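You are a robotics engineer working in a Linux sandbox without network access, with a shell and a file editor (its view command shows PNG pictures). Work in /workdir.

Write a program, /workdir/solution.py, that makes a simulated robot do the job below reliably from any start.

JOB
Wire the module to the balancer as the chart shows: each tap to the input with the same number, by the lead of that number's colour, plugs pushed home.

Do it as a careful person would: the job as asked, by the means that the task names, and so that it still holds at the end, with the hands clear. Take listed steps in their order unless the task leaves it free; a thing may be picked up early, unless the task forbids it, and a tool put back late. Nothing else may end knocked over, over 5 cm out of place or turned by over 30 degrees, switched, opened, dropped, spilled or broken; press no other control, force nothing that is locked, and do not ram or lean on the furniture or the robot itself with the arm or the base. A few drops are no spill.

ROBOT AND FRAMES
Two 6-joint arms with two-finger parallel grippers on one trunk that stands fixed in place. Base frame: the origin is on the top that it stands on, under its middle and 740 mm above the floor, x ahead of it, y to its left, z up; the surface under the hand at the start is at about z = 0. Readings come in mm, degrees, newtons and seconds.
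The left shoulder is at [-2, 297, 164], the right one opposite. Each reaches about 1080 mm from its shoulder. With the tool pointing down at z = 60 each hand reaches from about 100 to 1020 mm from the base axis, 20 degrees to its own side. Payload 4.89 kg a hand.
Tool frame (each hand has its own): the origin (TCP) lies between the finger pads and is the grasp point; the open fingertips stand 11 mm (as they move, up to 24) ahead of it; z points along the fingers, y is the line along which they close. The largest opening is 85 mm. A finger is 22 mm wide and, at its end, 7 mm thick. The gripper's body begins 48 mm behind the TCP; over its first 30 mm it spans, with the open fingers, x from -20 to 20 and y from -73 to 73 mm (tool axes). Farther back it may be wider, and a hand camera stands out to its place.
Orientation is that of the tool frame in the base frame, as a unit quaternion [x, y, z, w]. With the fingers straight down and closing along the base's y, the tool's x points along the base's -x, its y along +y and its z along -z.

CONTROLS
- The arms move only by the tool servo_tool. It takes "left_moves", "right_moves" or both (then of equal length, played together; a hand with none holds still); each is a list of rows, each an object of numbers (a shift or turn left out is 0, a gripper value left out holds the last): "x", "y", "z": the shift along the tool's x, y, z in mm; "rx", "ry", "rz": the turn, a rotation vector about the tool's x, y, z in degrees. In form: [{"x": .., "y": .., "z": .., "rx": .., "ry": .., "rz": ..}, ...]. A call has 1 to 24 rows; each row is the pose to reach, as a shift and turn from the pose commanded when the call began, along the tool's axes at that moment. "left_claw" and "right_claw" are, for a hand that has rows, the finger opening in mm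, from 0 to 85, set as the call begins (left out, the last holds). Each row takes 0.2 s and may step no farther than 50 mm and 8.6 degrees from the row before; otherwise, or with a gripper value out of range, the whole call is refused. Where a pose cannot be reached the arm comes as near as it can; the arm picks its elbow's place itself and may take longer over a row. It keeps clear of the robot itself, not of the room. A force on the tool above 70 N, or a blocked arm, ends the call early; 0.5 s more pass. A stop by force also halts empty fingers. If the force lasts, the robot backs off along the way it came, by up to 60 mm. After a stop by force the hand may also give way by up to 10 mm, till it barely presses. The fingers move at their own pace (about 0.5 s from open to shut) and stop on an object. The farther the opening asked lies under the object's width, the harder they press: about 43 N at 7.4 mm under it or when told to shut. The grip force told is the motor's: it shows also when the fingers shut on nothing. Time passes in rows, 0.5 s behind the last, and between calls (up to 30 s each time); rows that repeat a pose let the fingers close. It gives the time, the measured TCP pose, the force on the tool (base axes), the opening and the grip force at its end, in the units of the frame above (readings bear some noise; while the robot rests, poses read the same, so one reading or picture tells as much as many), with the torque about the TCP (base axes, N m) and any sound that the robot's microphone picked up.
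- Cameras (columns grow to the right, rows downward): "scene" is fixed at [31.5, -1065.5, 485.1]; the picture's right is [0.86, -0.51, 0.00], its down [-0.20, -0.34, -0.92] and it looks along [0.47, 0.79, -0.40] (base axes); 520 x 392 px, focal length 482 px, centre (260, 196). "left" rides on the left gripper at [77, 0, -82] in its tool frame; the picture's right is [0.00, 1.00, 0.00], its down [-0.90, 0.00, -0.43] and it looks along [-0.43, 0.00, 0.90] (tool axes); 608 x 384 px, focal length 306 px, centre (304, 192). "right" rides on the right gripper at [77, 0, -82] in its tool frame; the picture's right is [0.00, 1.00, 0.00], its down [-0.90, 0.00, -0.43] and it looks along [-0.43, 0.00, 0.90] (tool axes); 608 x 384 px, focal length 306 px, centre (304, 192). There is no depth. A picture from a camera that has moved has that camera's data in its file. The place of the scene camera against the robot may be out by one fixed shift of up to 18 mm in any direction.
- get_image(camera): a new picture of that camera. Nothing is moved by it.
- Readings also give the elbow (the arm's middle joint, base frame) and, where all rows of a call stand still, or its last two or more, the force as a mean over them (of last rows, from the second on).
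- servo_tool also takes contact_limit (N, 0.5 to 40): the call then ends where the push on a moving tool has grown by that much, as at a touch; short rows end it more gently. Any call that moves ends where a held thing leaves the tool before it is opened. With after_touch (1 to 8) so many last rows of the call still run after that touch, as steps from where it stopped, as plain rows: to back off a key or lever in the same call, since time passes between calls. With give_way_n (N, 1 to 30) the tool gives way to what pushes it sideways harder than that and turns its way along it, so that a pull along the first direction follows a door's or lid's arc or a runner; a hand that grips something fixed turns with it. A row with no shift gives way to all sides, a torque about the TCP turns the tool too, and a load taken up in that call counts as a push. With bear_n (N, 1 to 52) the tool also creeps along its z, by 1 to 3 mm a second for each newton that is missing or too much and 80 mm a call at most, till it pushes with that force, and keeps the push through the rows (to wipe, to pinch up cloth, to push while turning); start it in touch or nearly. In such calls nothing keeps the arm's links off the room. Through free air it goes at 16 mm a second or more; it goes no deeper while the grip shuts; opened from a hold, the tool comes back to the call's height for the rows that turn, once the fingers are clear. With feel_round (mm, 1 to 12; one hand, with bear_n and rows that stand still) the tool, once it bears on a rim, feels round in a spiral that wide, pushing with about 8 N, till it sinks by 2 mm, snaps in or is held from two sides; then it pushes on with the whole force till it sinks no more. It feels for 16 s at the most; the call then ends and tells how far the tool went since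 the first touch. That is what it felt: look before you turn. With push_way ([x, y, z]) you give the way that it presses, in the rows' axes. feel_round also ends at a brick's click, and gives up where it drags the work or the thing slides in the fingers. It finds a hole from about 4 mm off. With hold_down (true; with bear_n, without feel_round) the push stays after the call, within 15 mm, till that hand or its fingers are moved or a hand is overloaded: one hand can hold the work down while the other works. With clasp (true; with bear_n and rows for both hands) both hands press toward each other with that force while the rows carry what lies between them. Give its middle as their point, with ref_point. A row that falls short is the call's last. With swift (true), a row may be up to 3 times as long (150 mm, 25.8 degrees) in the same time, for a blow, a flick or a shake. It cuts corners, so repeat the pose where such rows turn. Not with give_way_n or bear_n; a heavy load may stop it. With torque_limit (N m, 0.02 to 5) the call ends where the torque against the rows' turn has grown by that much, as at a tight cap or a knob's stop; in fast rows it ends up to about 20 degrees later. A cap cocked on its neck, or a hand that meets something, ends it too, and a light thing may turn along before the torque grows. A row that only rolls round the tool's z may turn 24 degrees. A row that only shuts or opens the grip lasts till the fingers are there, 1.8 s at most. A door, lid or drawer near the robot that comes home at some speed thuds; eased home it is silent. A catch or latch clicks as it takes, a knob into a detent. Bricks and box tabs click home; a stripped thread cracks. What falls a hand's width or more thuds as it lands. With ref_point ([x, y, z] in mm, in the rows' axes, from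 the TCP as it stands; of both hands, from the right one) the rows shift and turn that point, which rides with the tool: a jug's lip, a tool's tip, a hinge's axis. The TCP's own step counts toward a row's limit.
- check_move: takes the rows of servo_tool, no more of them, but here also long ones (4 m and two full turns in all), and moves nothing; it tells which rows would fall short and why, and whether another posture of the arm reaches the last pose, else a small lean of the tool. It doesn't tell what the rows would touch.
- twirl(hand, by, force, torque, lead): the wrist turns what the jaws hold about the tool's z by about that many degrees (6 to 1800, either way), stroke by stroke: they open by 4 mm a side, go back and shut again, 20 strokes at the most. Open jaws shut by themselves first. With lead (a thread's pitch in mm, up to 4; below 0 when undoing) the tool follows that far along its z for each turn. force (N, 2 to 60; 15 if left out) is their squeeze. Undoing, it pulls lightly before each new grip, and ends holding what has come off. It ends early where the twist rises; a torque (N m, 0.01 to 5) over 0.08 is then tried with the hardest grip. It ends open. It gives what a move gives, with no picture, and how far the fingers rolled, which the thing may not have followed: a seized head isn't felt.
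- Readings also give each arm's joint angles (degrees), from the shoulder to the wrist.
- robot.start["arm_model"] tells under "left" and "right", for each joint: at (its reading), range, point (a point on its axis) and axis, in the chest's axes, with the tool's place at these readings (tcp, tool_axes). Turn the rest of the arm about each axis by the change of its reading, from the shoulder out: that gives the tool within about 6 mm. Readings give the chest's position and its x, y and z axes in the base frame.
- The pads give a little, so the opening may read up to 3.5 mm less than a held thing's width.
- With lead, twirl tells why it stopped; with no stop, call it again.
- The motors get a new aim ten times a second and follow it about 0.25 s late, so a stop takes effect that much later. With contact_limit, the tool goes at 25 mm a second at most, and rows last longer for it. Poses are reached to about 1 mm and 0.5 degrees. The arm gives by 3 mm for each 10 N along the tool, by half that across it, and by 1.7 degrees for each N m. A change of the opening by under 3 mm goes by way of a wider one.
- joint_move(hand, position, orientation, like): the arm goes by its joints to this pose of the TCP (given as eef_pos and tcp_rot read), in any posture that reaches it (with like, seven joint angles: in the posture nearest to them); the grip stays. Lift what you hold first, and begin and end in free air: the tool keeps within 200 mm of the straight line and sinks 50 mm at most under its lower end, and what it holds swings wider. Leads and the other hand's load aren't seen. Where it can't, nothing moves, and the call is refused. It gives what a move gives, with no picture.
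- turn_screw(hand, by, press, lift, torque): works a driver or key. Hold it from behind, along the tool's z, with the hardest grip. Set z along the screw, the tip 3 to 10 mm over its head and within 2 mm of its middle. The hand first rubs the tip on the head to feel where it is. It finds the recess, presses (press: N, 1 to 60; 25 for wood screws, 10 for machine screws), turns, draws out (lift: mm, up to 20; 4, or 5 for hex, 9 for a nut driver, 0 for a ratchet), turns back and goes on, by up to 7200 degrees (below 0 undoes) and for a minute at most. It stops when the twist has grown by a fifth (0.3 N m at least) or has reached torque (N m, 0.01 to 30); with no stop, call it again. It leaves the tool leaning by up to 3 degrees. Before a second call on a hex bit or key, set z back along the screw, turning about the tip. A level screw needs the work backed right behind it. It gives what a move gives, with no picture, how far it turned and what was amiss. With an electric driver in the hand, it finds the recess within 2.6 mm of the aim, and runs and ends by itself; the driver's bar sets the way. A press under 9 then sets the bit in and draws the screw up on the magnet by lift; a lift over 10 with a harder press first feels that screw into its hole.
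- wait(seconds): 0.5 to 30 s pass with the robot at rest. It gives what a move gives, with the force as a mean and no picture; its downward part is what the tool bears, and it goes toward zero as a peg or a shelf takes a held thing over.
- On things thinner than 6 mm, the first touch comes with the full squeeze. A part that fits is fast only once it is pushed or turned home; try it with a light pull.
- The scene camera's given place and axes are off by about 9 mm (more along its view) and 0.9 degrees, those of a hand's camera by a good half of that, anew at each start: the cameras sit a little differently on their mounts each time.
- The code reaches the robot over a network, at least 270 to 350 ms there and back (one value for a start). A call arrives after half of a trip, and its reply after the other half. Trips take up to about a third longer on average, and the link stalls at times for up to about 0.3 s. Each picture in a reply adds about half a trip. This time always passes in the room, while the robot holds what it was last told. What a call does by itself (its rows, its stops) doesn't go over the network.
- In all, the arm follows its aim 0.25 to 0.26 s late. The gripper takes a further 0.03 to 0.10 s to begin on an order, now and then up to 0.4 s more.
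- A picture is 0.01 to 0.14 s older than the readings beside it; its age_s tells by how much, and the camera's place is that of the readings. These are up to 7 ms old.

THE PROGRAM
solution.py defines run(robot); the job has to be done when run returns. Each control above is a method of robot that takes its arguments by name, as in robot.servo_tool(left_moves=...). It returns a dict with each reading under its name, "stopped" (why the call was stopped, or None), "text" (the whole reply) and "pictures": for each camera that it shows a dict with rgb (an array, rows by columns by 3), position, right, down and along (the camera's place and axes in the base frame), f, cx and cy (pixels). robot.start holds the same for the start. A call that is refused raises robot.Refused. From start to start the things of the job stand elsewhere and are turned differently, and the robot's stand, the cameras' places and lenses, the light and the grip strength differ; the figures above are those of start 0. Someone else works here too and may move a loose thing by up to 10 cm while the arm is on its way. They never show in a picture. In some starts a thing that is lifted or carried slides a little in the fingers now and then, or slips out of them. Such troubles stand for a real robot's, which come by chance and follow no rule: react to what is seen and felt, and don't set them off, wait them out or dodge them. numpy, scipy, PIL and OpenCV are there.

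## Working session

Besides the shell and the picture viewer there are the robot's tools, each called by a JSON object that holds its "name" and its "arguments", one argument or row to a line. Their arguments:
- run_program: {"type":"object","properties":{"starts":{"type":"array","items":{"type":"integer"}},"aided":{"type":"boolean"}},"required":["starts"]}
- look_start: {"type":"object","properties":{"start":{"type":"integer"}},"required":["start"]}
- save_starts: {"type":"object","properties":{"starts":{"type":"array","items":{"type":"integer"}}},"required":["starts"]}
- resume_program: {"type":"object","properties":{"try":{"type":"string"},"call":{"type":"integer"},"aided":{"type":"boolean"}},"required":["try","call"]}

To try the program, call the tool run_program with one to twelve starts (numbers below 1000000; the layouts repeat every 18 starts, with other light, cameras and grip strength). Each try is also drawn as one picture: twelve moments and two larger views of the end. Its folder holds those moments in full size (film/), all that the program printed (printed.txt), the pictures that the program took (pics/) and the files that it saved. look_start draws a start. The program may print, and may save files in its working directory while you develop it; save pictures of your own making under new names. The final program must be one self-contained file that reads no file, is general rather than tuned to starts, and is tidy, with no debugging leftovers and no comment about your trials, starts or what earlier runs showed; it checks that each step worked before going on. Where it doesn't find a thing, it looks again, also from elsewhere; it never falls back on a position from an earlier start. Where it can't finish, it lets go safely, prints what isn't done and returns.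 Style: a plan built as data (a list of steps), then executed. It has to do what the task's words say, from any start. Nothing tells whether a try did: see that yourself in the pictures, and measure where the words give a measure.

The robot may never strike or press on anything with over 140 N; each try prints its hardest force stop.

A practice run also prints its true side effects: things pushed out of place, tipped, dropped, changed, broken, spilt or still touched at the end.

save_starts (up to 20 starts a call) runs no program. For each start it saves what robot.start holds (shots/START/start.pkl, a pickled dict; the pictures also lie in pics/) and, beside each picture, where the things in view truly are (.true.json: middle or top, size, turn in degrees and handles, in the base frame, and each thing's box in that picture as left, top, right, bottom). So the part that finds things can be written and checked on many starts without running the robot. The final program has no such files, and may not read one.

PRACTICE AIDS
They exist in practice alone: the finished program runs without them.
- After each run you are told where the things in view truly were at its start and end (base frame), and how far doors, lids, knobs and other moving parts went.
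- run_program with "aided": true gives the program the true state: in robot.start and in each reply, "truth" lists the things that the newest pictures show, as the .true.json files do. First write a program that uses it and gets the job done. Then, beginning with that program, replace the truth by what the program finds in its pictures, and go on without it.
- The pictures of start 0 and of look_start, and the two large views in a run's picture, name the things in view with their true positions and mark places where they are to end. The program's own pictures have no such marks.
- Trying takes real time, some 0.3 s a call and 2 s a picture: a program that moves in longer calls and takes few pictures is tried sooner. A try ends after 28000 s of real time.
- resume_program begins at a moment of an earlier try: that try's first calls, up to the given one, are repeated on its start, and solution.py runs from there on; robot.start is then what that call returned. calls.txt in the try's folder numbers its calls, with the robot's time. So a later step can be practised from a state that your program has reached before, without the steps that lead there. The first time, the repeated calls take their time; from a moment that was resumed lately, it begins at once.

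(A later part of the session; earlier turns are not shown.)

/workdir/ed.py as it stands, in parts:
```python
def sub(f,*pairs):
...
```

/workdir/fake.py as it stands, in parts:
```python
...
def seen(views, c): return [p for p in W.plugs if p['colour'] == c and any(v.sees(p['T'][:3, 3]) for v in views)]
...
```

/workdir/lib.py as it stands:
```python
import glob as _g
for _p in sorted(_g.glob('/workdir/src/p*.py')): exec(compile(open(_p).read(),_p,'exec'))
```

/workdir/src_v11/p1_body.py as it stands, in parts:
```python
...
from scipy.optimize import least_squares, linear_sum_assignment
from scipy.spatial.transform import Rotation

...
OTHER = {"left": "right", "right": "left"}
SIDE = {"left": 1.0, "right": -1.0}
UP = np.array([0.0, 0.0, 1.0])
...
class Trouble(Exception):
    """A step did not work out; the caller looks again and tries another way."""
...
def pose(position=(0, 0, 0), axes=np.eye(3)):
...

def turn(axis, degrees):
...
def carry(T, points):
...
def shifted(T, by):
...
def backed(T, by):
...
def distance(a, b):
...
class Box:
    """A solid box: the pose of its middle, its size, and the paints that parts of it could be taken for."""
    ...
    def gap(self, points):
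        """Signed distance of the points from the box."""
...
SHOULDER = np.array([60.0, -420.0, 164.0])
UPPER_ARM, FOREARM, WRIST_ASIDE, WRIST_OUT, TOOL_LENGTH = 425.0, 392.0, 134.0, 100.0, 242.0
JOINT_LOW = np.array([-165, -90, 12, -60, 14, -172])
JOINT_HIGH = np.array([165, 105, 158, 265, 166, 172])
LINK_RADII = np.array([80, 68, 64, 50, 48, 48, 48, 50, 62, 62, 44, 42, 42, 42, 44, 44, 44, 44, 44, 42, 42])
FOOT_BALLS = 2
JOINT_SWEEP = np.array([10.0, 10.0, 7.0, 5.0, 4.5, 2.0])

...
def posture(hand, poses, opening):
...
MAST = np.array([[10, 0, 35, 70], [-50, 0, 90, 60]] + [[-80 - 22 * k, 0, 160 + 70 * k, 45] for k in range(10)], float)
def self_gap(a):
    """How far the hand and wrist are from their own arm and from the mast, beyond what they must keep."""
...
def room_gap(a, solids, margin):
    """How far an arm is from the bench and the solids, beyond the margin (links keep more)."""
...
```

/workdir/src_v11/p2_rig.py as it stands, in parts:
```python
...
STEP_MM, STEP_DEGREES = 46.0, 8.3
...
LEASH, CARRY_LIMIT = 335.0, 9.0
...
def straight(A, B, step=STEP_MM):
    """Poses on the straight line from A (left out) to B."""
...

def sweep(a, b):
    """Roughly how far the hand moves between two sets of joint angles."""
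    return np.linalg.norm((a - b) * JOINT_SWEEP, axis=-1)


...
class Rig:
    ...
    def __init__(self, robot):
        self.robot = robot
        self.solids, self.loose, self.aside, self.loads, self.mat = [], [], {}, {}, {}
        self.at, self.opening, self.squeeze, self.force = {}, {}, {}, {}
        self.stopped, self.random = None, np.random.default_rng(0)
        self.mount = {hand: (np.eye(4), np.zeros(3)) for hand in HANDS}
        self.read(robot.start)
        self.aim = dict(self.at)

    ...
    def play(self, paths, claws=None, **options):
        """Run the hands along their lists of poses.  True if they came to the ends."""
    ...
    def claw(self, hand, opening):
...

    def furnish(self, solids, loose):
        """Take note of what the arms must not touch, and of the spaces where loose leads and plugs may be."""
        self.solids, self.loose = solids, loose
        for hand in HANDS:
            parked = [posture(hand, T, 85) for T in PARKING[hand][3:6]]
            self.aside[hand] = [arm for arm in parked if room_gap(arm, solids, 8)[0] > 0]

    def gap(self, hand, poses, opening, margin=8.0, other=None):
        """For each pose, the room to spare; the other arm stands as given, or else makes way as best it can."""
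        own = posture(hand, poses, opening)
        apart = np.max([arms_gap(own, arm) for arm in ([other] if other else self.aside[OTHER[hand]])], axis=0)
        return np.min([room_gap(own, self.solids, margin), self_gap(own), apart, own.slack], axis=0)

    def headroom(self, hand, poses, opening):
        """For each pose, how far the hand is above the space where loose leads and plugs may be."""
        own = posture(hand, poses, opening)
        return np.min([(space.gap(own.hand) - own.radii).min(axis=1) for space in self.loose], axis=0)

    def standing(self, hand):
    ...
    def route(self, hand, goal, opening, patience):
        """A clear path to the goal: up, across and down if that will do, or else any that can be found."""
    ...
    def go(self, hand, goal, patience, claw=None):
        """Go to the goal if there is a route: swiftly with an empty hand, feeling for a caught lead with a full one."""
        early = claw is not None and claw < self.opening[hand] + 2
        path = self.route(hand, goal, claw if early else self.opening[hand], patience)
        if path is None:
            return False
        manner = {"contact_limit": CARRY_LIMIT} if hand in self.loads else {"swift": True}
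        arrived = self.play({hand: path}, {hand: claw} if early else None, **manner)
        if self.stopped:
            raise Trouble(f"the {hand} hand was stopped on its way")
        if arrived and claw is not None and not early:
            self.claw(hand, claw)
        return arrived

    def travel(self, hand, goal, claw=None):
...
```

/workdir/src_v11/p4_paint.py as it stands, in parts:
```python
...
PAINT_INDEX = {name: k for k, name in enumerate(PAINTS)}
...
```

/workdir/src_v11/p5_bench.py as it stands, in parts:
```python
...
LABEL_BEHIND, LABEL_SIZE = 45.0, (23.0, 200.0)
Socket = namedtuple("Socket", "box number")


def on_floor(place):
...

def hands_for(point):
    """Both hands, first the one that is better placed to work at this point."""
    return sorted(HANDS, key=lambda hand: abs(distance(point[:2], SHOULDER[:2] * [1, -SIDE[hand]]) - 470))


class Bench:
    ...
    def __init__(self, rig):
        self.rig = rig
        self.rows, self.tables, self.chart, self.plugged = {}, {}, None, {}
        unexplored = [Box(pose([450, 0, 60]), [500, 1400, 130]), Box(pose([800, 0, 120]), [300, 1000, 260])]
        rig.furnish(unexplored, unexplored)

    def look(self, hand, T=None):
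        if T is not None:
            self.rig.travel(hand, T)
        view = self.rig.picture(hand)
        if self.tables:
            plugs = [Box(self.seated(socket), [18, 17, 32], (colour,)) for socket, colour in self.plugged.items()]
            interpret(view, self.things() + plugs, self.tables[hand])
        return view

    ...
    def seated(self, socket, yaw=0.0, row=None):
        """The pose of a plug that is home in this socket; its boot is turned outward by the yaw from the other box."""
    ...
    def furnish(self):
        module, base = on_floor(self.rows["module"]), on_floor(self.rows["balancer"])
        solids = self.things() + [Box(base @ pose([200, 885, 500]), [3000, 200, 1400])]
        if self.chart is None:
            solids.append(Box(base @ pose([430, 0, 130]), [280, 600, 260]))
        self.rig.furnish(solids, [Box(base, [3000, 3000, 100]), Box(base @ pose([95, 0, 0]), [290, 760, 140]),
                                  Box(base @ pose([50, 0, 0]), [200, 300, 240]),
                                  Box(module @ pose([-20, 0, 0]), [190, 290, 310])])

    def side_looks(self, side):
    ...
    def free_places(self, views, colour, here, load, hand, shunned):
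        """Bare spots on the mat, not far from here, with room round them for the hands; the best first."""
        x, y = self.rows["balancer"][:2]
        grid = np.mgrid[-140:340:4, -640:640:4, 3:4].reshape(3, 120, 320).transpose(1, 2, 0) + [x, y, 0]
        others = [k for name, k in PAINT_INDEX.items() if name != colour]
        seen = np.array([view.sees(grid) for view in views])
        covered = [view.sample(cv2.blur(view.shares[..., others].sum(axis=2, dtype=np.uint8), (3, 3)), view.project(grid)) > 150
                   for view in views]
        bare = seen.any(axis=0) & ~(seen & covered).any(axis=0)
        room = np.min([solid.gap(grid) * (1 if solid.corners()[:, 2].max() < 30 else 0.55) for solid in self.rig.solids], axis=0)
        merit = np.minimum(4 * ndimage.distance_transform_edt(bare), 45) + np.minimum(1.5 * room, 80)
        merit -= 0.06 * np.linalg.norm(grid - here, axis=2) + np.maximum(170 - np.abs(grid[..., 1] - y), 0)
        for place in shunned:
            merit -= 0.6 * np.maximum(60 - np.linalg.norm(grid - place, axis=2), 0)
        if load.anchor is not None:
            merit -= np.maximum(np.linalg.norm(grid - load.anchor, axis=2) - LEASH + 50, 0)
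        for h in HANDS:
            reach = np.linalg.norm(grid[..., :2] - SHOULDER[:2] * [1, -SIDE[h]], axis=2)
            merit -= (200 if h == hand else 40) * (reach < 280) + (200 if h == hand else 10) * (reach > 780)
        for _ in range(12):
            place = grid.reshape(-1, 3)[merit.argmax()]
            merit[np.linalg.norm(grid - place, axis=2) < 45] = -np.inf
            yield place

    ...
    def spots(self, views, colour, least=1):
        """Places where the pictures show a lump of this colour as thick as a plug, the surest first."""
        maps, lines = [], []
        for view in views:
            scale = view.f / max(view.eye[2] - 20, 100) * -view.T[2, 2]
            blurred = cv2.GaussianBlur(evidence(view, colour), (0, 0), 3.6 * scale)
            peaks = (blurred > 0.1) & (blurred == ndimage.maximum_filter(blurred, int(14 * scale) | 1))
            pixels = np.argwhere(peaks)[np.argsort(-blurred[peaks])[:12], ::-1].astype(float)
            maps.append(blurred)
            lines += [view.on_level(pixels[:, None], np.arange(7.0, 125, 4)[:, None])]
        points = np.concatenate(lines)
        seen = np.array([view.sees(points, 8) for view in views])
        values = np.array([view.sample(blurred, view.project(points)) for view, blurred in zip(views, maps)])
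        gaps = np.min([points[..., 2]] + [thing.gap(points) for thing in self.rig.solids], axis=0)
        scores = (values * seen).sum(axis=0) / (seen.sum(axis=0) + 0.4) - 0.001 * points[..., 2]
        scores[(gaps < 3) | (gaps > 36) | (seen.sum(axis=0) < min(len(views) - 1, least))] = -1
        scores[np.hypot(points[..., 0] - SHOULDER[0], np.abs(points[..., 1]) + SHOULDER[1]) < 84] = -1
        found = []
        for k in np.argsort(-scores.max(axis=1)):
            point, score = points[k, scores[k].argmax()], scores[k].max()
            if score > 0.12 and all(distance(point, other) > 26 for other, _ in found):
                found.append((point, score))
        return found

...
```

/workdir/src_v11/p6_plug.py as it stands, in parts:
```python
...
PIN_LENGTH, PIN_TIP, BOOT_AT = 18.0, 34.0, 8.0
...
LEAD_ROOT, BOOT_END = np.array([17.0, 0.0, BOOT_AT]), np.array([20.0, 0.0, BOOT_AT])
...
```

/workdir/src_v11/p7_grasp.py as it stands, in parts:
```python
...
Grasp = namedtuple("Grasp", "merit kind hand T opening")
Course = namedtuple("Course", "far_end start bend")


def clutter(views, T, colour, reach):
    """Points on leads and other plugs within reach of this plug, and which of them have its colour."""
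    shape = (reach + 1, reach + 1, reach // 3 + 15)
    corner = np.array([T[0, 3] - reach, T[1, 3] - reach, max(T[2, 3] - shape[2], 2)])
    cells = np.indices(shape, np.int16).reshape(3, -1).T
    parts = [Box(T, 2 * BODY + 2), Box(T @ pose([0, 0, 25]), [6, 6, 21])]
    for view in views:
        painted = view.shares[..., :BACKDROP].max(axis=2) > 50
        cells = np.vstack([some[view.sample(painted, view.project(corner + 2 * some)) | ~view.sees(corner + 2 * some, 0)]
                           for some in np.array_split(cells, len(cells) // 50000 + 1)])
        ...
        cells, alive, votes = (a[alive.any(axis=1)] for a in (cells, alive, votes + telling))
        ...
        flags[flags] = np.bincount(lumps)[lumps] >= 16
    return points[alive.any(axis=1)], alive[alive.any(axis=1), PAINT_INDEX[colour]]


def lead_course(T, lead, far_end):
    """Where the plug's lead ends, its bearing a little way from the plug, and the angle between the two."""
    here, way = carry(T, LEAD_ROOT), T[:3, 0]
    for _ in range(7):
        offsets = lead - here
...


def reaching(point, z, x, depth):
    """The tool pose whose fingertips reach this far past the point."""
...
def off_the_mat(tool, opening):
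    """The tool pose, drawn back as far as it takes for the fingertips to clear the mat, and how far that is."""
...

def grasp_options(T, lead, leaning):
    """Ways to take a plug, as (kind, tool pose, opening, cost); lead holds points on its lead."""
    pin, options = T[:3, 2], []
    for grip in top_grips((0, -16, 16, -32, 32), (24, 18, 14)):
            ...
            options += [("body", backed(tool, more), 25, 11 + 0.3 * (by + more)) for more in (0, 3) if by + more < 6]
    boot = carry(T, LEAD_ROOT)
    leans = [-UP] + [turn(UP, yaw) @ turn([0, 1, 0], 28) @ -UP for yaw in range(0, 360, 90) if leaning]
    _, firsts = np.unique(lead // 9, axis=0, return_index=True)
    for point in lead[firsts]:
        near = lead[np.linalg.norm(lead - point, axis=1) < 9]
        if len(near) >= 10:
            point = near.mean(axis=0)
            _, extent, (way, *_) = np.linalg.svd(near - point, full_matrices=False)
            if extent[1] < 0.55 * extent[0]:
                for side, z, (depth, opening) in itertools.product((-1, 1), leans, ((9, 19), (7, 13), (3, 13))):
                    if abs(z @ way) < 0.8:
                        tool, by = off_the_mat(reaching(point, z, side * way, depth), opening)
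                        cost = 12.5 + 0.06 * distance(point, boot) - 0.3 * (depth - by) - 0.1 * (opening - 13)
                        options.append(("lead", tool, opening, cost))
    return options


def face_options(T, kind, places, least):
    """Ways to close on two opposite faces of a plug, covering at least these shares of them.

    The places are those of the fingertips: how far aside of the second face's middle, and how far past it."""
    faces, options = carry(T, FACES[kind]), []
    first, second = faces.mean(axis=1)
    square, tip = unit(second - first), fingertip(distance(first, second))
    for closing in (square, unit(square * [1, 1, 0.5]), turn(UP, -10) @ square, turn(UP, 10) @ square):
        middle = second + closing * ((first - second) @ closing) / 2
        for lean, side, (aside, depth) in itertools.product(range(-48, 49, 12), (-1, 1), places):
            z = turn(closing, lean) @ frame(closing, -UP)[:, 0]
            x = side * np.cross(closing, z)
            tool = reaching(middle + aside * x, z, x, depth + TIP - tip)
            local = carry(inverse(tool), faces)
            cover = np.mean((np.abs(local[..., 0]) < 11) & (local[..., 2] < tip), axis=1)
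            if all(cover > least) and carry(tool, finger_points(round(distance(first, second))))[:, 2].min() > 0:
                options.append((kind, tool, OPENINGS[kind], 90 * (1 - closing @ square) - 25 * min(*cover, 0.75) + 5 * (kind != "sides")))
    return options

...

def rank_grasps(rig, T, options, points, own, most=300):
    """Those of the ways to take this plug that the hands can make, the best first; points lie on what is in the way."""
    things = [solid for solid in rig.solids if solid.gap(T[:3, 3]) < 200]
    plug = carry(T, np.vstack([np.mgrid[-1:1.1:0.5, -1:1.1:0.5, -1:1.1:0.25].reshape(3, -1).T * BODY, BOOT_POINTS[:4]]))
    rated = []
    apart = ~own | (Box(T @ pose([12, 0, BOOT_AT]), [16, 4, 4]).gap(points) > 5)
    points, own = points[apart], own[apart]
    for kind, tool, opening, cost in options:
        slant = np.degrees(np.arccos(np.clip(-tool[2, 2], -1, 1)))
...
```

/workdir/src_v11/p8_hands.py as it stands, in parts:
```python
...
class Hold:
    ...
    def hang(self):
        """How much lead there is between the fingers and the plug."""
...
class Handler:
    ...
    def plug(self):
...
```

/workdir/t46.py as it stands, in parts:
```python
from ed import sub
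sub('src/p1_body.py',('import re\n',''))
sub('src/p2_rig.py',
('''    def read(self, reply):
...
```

```bash
cd /workdir && cat > edit35.py <<'E'
from ed import sub
sub('src/p1_body.py',
 ("JOINT_LOW = np.array([-165,", "JOINT_LOW = np.array([-100,"),
 ("JOINT_HIGH = np.array([165,", "JOINT_HIGH = np.array([98,"),
 ("FOOT_BALLS = 2\n", "FOOT_BALLS, FOREARM_BALLS = 2, slice(9, 18)\n"),
 ("from scipy.spatial.transform", "from scipy.sparse.csgraph import dijkstra\nfrom scipy.spatial.transform"))
sub('src/p2_rig.py',
 ('''def sweep(a, b):''', '''def through(stops, step=STEP_MM):
    """Poses on straight lines from the first stop (left out) through the others."""
    return [T for A, B in itertools.pairwise(stops) for T in straight(A, B, step)]


def sweep(a, b):'''),
 ("self.solids, self.loose, self.aside, self.loads, self.mat = [], [], {}, {}, {}", "self.solids, self.loose, self.wiring, self.aside, self.loads, self.mat = [], [], [], {}, {}, {}"),
 ('''    def furnish(self, solids, loose):
        """Take note of what the arms must not touch, and of the spaces where loose leads and plugs may be."""
        self.solids, self.loose = solids, loose
''', '''    def furnish(self, solids, loose, wiring):
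        """Take note of what the arms must not touch, and of the spaces where loose and wired leads may be."""
        self.solids, self.loose, self.wiring = solids, loose + wiring, wiring
'''),
 ('''        return np.min([room_gap(own, self.solids, margin), self_gap(own), apart, own.slack], axis=0)

    def headroom(self, hand, poses, opening):
        """For each pose, how far the hand is above the space where loose leads and plugs may be."""
        own = posture(hand, poses, opening)
        return np.min([(space.gap(own.hand) - own.radii).min(axis=1) for space in self.loose], axis=0)
''', '''        above = [(space.gap(own.links[:, FOREARM_BALLS]) - LINK_RADII[FOREARM_BALLS]).min(axis=1) for space in self.wiring]
        return np.min([room_gap(own, self.solids, margin), self_gap(own), apart, own.slack, *above], axis=0)

    def headroom(self, hand, poses, opening, spaces=None):
        """For each pose, how far the hand is above these spaces, or else above all where leads and plugs may be."""
        own = posture(hand, poses, opening)
        return np.min([(space.gap(own.hand) - own.radii).min(axis=1) for space in spaces or self.loose], axis=0)
'''),
 ('''        """Go to the goal if there is a route: swiftly with an empty hand, feeling for a caught lead with a full one."""
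        early = claw is not None and claw < self.opening[hand] + 2
        path = self.route(hand, goal, claw if early else self.opening[hand], patience)
        if path is None:
            return False
        manner = {"contact_limit": CARRY_LIMIT} if hand in self.loads else {"swift": True}
        arrived = self.play({hand: path}, {hand: claw} if early else None, **manner)
        if self.stopped:
            raise Trouble(f"the {hand} hand was stopped on its way")
        if arrived and claw is not None and not early:
            self.claw(hand, claw)
        return arrived
''', '''        """Go to the goal if there is a route; with a plug or among the wiring, feel for a caught lead on the way."""
        early = claw is not None and claw < self.opening[hand] + 2
        opening = claw if early else self.opening[hand]
        path = self.route(hand, goal, opening, patience)
        if path is None:
            return False
        low = (self.headroom(hand, [self.aim[hand]] + path, opening, self.wiring) < 0) | (hand in self.loads)
        for careful, part in itertools.groupby(zip(low[:-1] | low[1:], path), key=lambda stop: stop[0]):
            start, part = self.aim[hand], [T for _, T in part]
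            manner = {"contact_limit": CARRY_LIMIT} if careful else {"swift": True}
            arrived = self.play({hand: through([start] + part) if careful else part}, {hand: claw} if early else None, **manner)
            if self.stopped:
                if careful and hand not in self.loads:
                    self.unhook(hand, start)
                raise Trouble(f"the {hand} hand was stopped on its way")
            if not arrived:
                return False
        if claw is not None and not early:
            self.claw(hand, claw)
        return True

    def unhook(self, hand, start):
        """Take an empty hand that a lead has caught back to where it started, a little aside, and out along its fingers."""
        aside = shifted(start, [*self.random.uniform(-20, 20, 2), 0])
        detour = [aside, backed(aside, 70)]
        clear = self.gap(hand, through([start] + detour, 20), self.opening[hand], 2, self.standing(OTHER[hand])).min() > 0
        self.play({hand: through([self.aim[hand], start] + detour * bool(clear))}, contact_limit=CARRY_LIMIT)
'''))
sub('src/p5_bench.py',
 ('Socket = namedtuple("Socket", "box number")\n', 'Socket = namedtuple("Socket", "box number")\nSeated = namedtuple("Seated", "colour yaw")\n'),
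 ("rig.furnish(unexplored, unexplored)", "rig.furnish(unexplored, unexplored, [])"),
 ("[Box(self.seated(socket), [18, 17, 32], (colour,)) for socket, colour in self.plugged.items()]", "[Box(self.seated(socket, plug.yaw), [18, 17, 32], (plug.colour,)) for socket, plug in self.plugged.items()]"),
 ('''        self.rig.furnish(solids, [Box(base, [3000, 3000, 100]), Box(base @ pose([95, 0, 0]), [290, 760, 140]),
                                  Box(base @ pose([50, 0, 0]), [200, 300, 240]),
                                  Box(module @ pose([-20, 0, 0]), [190, 290, 310])])
''', '''        wiring = [Box(base @ pose([50, 0, 0]), [200, 300, 240]), Box(module @ pose([-20, 0, 0]), [190, 290, 310])]
        wiring += [self.loops(side) for side in {side_of(socket.number) for socket in self.plugged}]
        self.rig.furnish(solids, [Box(base, [3000, 3000, 100]), Box(base @ pose([95, 0, 0]), [290, 760, 140])], wiring)

    def loops(self, side):
        """The space in which the wired leads of one side hang."""
        return Box(on_floor(self.rows["balancer"]) @ pose([95, 115 * side, 0]), [230, 270, 250])
'''),
 ('''def hands_for(point):''', '''def side_of(number):
    """The side of the bench on which a socket of this number (counted from 0) and its lead are; 1 is the left."""
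    return 1 if number < 4 else -1


def hands_for(point):'''),
 ('''        merit -= 0.06 * np.linalg.norm(grid - here, axis=2) + np.maximum(170 - np.abs(grid[..., 1] - y), 0)
''', '''        merit -= 0.06 * np.linalg.norm(grid - here, axis=2) + np.maximum(170 - np.abs(grid[..., 1] - y), 0)
        merit += sum(np.clip(1.5 * self.loops(side).gap(grid) - 30, -70, 0) for side in SIDE.values())
'''),
 ('''        gaps = np.min([points[..., 2]] + [thing.gap(points) for thing in self.rig.solids], axis=0)
''', '''        gaps = [points[..., 2]] + [thing.gap(points) for thing in self.rig.solids]
        resting = (np.min(gaps, axis=0) > 3) & (np.min(gaps[:7], axis=0) < 36)
        resting &= (points[..., 0] > 25) & (points[..., 0] < self.rows["balancer"][0] + 420)
        resting &= np.hypot(points[..., 0] - SHOULDER[0], np.abs(points[..., 1]) + SHOULDER[1]) > 84
        resting &= np.linalg.norm(points - MAST[0, :3], axis=-1) > MAST[0, 3] + 10
'''),
 ('''        scores[(gaps < 3) | (gaps > 36) | (seen.sum(axis=0) < min(len(views) - 1, least))] = -1
        scores[np.hypot(points[..., 0] - SHOULDER[0], np.abs(points[..., 1]) + SHOULDER[1]) < 84] = -1
''', '''        scores[~resting | (seen.sum(axis=0) < min(len(views) - 1, least))] = -1
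'''))
sub('src/p7_grasp.py',
 ('Course = namedtuple("Course", "far_end start bend")\n', 'Course = namedtuple("Course", "far_end start bend")\nClutter = namedtuple("Clutter", "points own sure")\n'),
 ('"""Points on leads and other plugs within reach of this plug, and which of them have its colour."""', '"""Points on leads and other plugs within reach of this plug, which have its colour, and which of those are sure."""'),
 ('''    return points[alive.any(axis=1)], alive[alive.any(axis=1), PAINT_INDEX[colour]]
''', '''    kept, own = alive.any(axis=1), alive[:, PAINT_INDEX[colour]]
    return Clutter(points[kept], own[kept], (own & (votes[:, PAINT_INDEX[colour]] >= 3))[kept])
'''),
 ('''def lead_course(T, lead, far_end):
    """Where the plug's lead ends, its bearing a little way from the plug, and the angle between the two."""
    here, way = carry(T, LEAD_ROOT), T[:3, 0]
''', '''def lead_course(T, near, far_end):
    """Where the plug's lead ends, its bearing a little way from the plug, and the angle between the two."""
    here, way, lead = carry(T, LEAD_ROOT), T[:3, 0], near.points[near.own]
'''),
 ('''def grasp_options(T, lead, leaning):
    """Ways to take a plug, as (kind, tool pose, opening, cost); lead holds points on its lead."""
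''', '''def grasp_options(T):
    """Ways to take a plug, as (kind, tool pose, opening, cost)."""
'''),
 ('''    boot = carry(T, LEAD_ROOT)
    leans = [-UP] + [turn(UP, yaw) @ turn([0, 1, 0], 28) @ -UP for yaw in range(0, 360, 90) if leaning]
    _, firsts = np.unique(lead // 9, axis=0, return_index=True)
    for point in lead[firsts]:
        near = lead[np.linalg.norm(lead - point, axis=1) < 9]
        if len(near) >= 10:
            point = near.mean(axis=0)
            _, extent, (way, *_) = np.linalg.svd(near - point, full_matrices=False)
            if extent[1] < 0.55 * extent[0]:
                for side, z, (depth, opening) in itertools.product((-1, 1), leans, ((9, 19), (7, 13), (3, 13))):
                    if abs(z @ way) < 0.8:
                        tool, by = off_the_mat(reaching(point, z, side * way, depth), opening)
                        cost = 12.5 + 0.06 * distance(point, boot) - 0.3 * (depth - by) - 0.1 * (opening - 13)
                        options.append(("lead", tool, opening, cost))
    return options
''', '''    return options


def lead_options(T, near, anchor, leaning):
    """Ways to take a plug by its lead, not far along that, and well away from the anchor of its other end."""
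    leans = [-UP] + [turn(UP, yaw) @ turn([0, 1, 0], 28) @ -UP for yaw in range(0, 360, 90) if leaning]
    lead, options = near.points[near.sure], []
    stops = np.vstack([carry(T, LEAD_ROOT), lead[np.unique(lead // 9, axis=0, return_index=True)[1]]])
    hops = np.linalg.norm(stops[:, None] - stops, axis=2)
    for point, along in zip(stops[1:], dijkstra(hops * np.where(hops < 20, 1, 2.5), indices=0)[1:]):
        piece = lead[np.linalg.norm(lead - point, axis=1) < 9]
        if len(piece) >= 10 and (anchor is None or distance(point, anchor) > 75):
            point = piece.mean(axis=0)
            _, extent, (way, *_) = np.linalg.svd(piece - point, full_matrices=False)
            if extent[1] < 0.55 * extent[0]:
                for side, z, (depth, opening) in itertools.product((-1, 1), leans, ((12, 19), (12, 13), (7, 13))):
                    if abs(z @ way) < 0.8:
                        tool, by = off_the_mat(reaching(point, z, side * way, depth), opening)
                        options.append(("lead", tool, opening, 12.5 + 0.05 * along - 0.22 * (depth - by) - 0.1 * (opening - 13)))
    return options
'''),
 ('''def rank_grasps(rig, T, options, points, own, most=300):
    """Those of the ways to take this plug that the hands can make, the best first; points lie on what is in the way."""
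''', '''def rank_grasps(rig, T, options, near, most=300):
    """Those of the ways to take this plug that the hands can make amid the clutter near it, the best first."""
'''),
 ('''    apart = ~own | (Box(T @ pose([12, 0, BOOT_AT]), [16, 4, 4]).gap(points) > 5)
    points, own = points[apart], own[apart]
''', '''    apart = ~near.own | (Box(T @ pose([12, 0, BOOT_AT]), [16, 4, 4]).gap(near.points) > 5)
    points, own = near.points[apart], near.own[apart]
'''))
E
python3 edit35.py && cat ed.py && cat vv.py | head -20; ls runs/034_start54 | head -3
```

```text
def sub(f,*pairs):
    f='/workdir/'+f; s=open(f).read()
    for a,b in pairs:
        assert s.count(a)==1,(f,a,s.count(a)); s=s.replace(a,b)
    open(f,'w').write(s)
import sys; sys.path.insert(0,'/workdir')
from dv import *
ims=[];lab=[]
for a in sys.argv[3:]:
    s,ns=a.split(':'); r=Run(s if '_' in s else open('/workdir/cur').read().strip()+'_start'+s)
    for n in ns.split(','): ims.append(r.view(int(n),False).rgb); lab.append(s+' v'+n)
sheet(ims,'/workdir/v/a.png',int(sys.argv[1]),float(sys.argv[2]),lab)
bench.pkl
calls.txt
film
```

```bash
cd /workdir && grep -E "held" runs/034_start54/log.txt | sed -n '1,6p' | cut -c1-90; cat fake.py
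```

```text
105#59   held black pin [22, 23] q 0.67 tip moved [ 0.3  1.1 -0.5] deg 4.13 true-est [-0.3
134#72   held black top [24, 25] q 0.76 tip moved [2.3 0.3 0.1] deg 3.45 true-est [ 0.1  0
211#112   held black pin [34, 35] q 0.68 tip moved [0. 0. 1.] deg 3.1 true-est [0.4 0.4 0.
253#127   held black top [36, 37] q 0.74 tip moved [ 3.5 -0.1 -0.8] deg 3.18 true-est [0.8
327#163   held brown pin [43, 44] q 0.71 tip moved [0.3 0.6 0.8] deg 2.7 true-est [-0.3  0
358#177   held brown top [45, 46] q 0.75 tip moved [0.1 0.3 0.7] deg 1.62 true-est [-0.8  
"""offline harness: real planning code, stubbed vision, kinematic fake robot.  python3 fake.py SEED.."""
import sys, pickle, time, os, glob, lib
from lib import *
import dv
np.set_printoptions(precision=0, suppress=True, linewidth=200)
FITS = pickle.load(open('/workdir/fits.pkl', 'rb'))
if not os.path.exists('/workdir/layouts.pkl'):
    L = {}
    for s in sorted({o['s'] for o in FITS}):
        d = dv.load(f'runs/010_start{s}/data.pkl'); b = dv.bench_of(d); L[s] = dict(rows=b.rows, chart=b.chart)
    pickle.dump(L, open('/workdir/layouts.pkl', 'wb'))
LAY = pickle.load(open('/workdir/layouts.pkl', 'rb'))
VERB = '-v' in sys.argv; sys.argv = [a for a in sys.argv if a != '-v']
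class World:
    class Refused(Exception): pass
    def __init__(w, seed):
        r = w.r = np.random.default_rng(seed); s = sorted(LAY)[seed % 8]; L = LAY[s]; old = L['rows']['balancer']
        d = np.zeros(3) if seed < 8 else np.array([r.choice([225, 275]) - old[0], r.uniform(-200, 200) - old[1], 0])
        w.rows = {k: v + d for k, v in L['rows'].items()}; w.chart = shifted(L['chart'], d); w.plugs = []; w.t = 0; w.notes = []
        xb, yc = w.rows['balancer'][:2]
        for k, c in enumerate(COLOURS):
            P = [dict(colour=c, T=shifted(o['T'], d), pts=o['pts'] + d, own=o['own']) for o in FITS if o['s'] == s and o['key'][0] == c][:2]
            while len(P) < 2:
                x = xb + (210 if P and P[0]['T'][0, 3] < xb + 100 else -30)
                P.append(dict(colour=c)); w.lay(P[-1], np.array([x + (50 if x > xb else -40), yc + (1 if k < 4 else -1) * r.uniform(230, 330), 0]))
            for p in P: p.update(hand=None, socket=None)
            P[0]['mate'], P[1]['mate'] = P[1], P[0]; w.plugs += P
        w.at = {'left': pose([560, 20, 360], DOWN), 'right': pose([451, -435, 356], DOWN)}; w.cmd = dict(w.at); w.width = {h: 85. for h in HANDS}; w.start = w.reply()
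    def lay(w, p, place, yaw=None):
        r = w.r; yaw = r.uniform(0, 360) if yaw is None else yaw
        p['T'] = T = pose(place * [1, 1, 0] + UP * 7, turn(UP, yaw) @ turn([1, 0, 0], r.choice([90, -90])))
        p['pts'] = np.array([carry(T, [x, y, 8 + z]) for x in range(10, 60, 2) for y in (-1, 1) for z in (-1, 1)]); p['own'] = np.ones(len(p['pts']), bool)
    def note(w, *a):
        w.notes.append(a[0]); print(f'{w.t:.0f}', *a)
    def reply(w, text='', stopped=None):
        d = dict(text=text, stopped=stopped, t=w.t)
        for h in HANDS: d.update({h + '_tcp_rot': Rotation.from_matrix(w.at[h][:3, :3]).as_quat(), h + '_eef_pos': w.at[h][:3, 3].copy(), h + '_grip_width': w.width[h], h + '_wrist_force': [0, 0, 0], h + '_grip_force': 0})
        return d
    def claw(w, h, to):
        held = [p for p in w.plugs if p['hand'] == h]
        if to == 45.5 and w.want is not None and not held:
            p, kind = w.want; w.want = None; p.update(hand=h, kind=kind, socket=None, grip=inverse(w.at[h]) @ p['T']); w.width[h] = 50; return
        if to == 14 and not held: w.width[h] = to; return
        if to in (4, 22, 40) and w.want is not None and w.want[1] in FACES: to = 0
        if to > 0:
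            for p in held:
                p['hand'] = None
                if p['socket'] is None:
                    if p['kind'] == 'ends': continue
                    if p['T'][2, 3] > 30 and p['kind'] != 'lead': w.note('DROP', p['colour'], p['T'][:3, 3])
                    w.lay(p, p['T'][:3, 3], np.degrees(np.arctan2(p['T'][1, 0], p['T'][0, 0])))
            w.width[h] = to; return
        if held: return
        w.width[h] = 0
        if w.want is not None:
            p, kind = w.want; w.want = None
            if w.r.random() < w.miss: return
            p.update(hand=h, kind=kind, socket=None, grip=Hold(h, kind, w.at[h], p['T'], None).grip); w.width[h] = dict(top=12.8, pin=3.9, body=13, lead=3, ends=32, sides=13, length=50)[kind]
    want, miss = None, 0.04
    def servo_tool(w, contact_limit=None, swift=False, **k):
        text, stopped = '', None; start = dict(w.cmd); w.t += 0.9
        hands = [h for h in HANDS if h + '_moves' in k]; assert len(hands) == 1; h = hands[0]; rows = k[h + '_moves']; assert 1 <= len(rows) <= 24
        if h + '_claw' in k: w.claw(h, k[h + '_claw'])
        last = start[h]; P = []
        for row in rows:
            T = start[h] @ small_pose(np.array(list(row.values())))
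            if distance(T[:3, 3], last[:3, 3]) > (150 if swift else 50) or angle_between(T, last) > (25.8 if swift else 8.6): w.note('REFUSED'); raise w.Refused('step')
            P.append(T); last = T
        own = posture(h, P, w.width[h]); other = posture(OTHER[h], w.at[OTHER[h]], w.width[OTHER[h]])
        ag, sg, rg = arms_gap(own, other), self_gap(own), room_gap(own, JOB.rig.solids, 0)
        for n, T in enumerate(P):
            if ag[n] < -8 or sg[n] < -8 or own.slack[n] < -20:
                w.note('SHORT', h, T[:3, 3], ag[n].round(), sg[n].round(), own.slack[n].round(), STACK[-3:]); text += f'{h} hand out of reach\n'; break
            if rg[n] < -4: w.note('COLLIDE', h, T[:3, 3], rg[n].round(), STACK[-3:])
            w.t += max(0.2, distance(T[:3, 3], w.at[h][:3, 3]) / 25 if contact_limit else 0)
            for p in w.plugs:
                if p['hand'] == h:
                    p['T'] = T @ p['grip']; m = p['mate']; far = distance(p['T'][:3, 3], m['T'][:3, 3])
                    for key in [Socket(b, n) for b in SOCKET_TOP for n in range(8)]:
                        e = p['T'][:3, 3] - JOB.bench.seated(key)[:3, 3]
                        if np.hypot(*e[:2]) < 2 and e[2] < 0 and T[2, 3] < w.at[h][2, 3]:
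                            T = shifted(T, -UP * e[2]); p['T'] = T @ p['grip']; p['socket'] = key; text += 'heard: snap\n'; stopped = 'limit'
                    if far > 345 and m['socket'] is None and m['T'][2, 2] > -0.9:
                        w.lay(m, p['T'][:3, 3] + unit(m['T'][:3, 3] - p['T'][:3, 3]) * 345)
                    elif far > 375: w.note('TAUT', p['colour'], round(far), STACK[-3:])
                elif p['socket'] and w.width[h] == 0:
                    e = carry(T, UP * TIP) - carry(p['T'], -UP * 16)
                    if np.hypot(*e[:2]) < 5 and e[2] < 0: T = shifted(T, -UP * e[2]); stopped = 'limit'
            w.at[h] = T
            if stopped: break
        w.cmd[h] = w.at[h]
        return w.reply(text, stopped)
class FakeView(View):
    def __getstate__(v): return {}
    def __init__(v, hand, rig):
        v.hand, v.f, v.middle = hand, 306, np.array([304, 192.]); v.rgb = BLANK[..., :3]; v.shares = BLANK; v.known_depth = FAR; v.told = rig.at[hand] @ CAMERA_IN_TOOL; v.correct(np.eye(4), np.zeros(3))
BLANK, FAR = np.zeros((384, 608, 10), np.uint8), np.full((384, 608), np.inf, np.float32)
def look(b, hand, T=None):
    if T is not None: b.rig.travel(hand, T)
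    W.t += 0.6; W.pics += 1; return FakeView(hand, b.rig)
World.pics = 0; Bench.look = look
lib.find_row = lambda views, name: W.rows[name].copy()
lib.calibrate = lambda views, rows: ({h: (np.eye(4), np.zeros(3)) for h in HANDS}, rows, 1.0)
FakeView.mat = np.ones(3); lib.paint_table = lambda m: 1
def read_chart(b): b.chart = W.chart; b.furnish(); return list(COLOURS)
Bench.read_chart = read_chart
Bench.row_seen = lambda b, v, box: W.rows[box].copy(); Bench.label_seen = lambda b, v: W.rows['module'].copy()
def seen(views, c): return [p for p in W.plugs if p['colour'] == c and any(v.sees(p['T'][:3, 3]) for v in views)]
Bench.spots = lambda b, views, c, least=1: [(p['T'][:3, 3] + 1.5, 0.5) for p in seen(views, c)]
Bench.standing_spots = lambda b, views, c: [h for h in b.holes() + UP * 16 for p in seen(views, c) if distance(h, p['T'][:3, 3]) < 4]
def nearest(c, point): return min((p for p in W.plugs if p['colour'] == c), key=lambda p: distance(p['T'][:3, 3], point))
lib.fit_plug = lambda views, c, point, things, strips, holes: Fit(nearest(c, point)['T'], 0.8, 0.1)
def fit_held(views, c, tool, grip, kind):
    p = nearest(c, tool[:3, 3]); return inverse(tool) @ p['T'], 0.7
lib.fit_held = fit_held
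lib.clutter = lambda views, T, c, reach: (nearest(c, T[:3, 3])['pts'], nearest(c, T[:3, 3])['own'])
STACK = []
def traced(cls, name, show=None):
    f = getattr(cls, name)
    def g(self, *a):
        STACK.append(name)
        if VERB and show: print(f'{W.t:.0f}', name, *show(self, *a))
        if name == 'seize': W.target = nearest(a[2], a[1][:3, 3]); W.kinds.append(a[0].kind)
        if name == 'shut': W.want = (W.target, a[1])
        t = time.process_time()
        try: return f(self, *a)
        except Trouble as e:
            if name in ('hand_over', 'insert', 'tow', 'press'): pickle.dump((JOB, a), open(f'/workdir/v/fail_{SEED}_{W.t:.0f}_{name}.pkl', 'wb'))
            raise
        finally:
            if name in ('park', 'travel') and time.process_time() - t > 2.5:
                r = JOB.rig; print(f'{W.t:.0f} slow', STACK[-3:], a[0], round(time.process_time() - t), [(r.aim[h][:3, 3], (r.aim[h][:3, 2] * 10)) for h in HANDS]); pickle.dump((JOB, a), open(f'/workdir/v/fail_{SEED}_{W.t:.0f}_{name}.pkl', 'wb'))
            STACK.pop(); CPU[name] = CPU.get(name, 0) + time.process_time() - t
    setattr(cls, name, g)
for n in ('shut', 'receive', 'inspect', 'press', 'approach', 'withdraw', 'meetings'): traced(Handler, n)
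traced(Handler, 'push_in', lambda s, home: (int(heading(home)), int(s.hold.winding(s.rig.at[s.hold.hand])[0])))
for n in ('park', 'travel'): traced(Rig, n)
traced(Job, 'choose'); traced(Job, 'study'); traced(Job, 'connect', lambda s, l, *a: ('====', l.colour)); traced(Job, 'free', lambda s, l, *a: ('====', l.colour))
traced(Handler, 'seize', lambda s, g, T, c, co, a: (g.kind, g.hand, round(g.merit, 1), T[:3, 3], a)); traced(Handler, 'hand_over', lambda *a: ()); traced(Handler, 'insert', lambda s, k: (k,)); traced(Handler, 'put_down', lambda s, p, o: (p,)); traced(Handler, 'give_up', lambda *a: ()); traced(Handler, 'tow', lambda *a: ())
_travel = Rig.travel
def parts(rig, hand, P, opening, other):
    own = posture(hand, P, opening); return np.array([room_gap(own, rig.solids, 8), self_gap(own), arms_gap(own, other), own.slack])
def travel(rig, hand, goal, claw=None):
    try: return _travel(rig, hand, goal, claw)
    except NoWay:
        if rig.loads and STACK[-1:] != ['inspect'] and (VERB or 0):
            o = rig.standing(OTHER[hand]); op = rig.opening[hand]; L = rig.loads.get(hand)
            P = [rig.aim[hand]] + straight(rig.aim[hand], goal, 20); G = parts(rig, hand, P, op, o)
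            print('   noway', hand, STACK[-2:], 'from', rig.aim[hand][:3, 3], rig.aim[hand][:3, 2] * 10, 'to', goal[:3, 3], goal[:3, 2] * 10, 'other', rig.aim[OTHER[hand]][:3, 3], 'gaps start', G[:, 0], 'goal', G[:, -1], 'min', G.min(1), 'leash', L and L.anchor is not None and (round(distance(L.anchor, goal[:3, 3])), round(L.leash)))
        raise
Rig.travel = travel
_init = Job.__init__
def init(j, robot):
    global JOB
    JOB = j; _init(j, robot)
Job.__init__ = init
if __name__ == '__main__':
  from collections import Counter
  for seed in map(int, sys.argv[1:]):
    SEED = seed
    W = World(seed); W.kinds = []; CPU = {}; t = time.process_time(); print('--- seed', seed, W.rows['balancer'][:2])
    run(W)
    ok = sum(p['socket'] is not None and COLOURS[p['socket'].number] == p['colour'] for p in W.plugs)
    print(f'seed {seed}: ok {ok} t {W.t:.0f} pics {W.pics} cpu {time.process_time() - t:.0f}', dict(Counter(W.kinds)), dict(Counter(W.notes)), {k: round(v) for k, v in CPU.items() if v > 4})
```

```bash
cd /workdir && python3 vv.py 2 1 54:10,24,25,37
```

```text
(no output)
```

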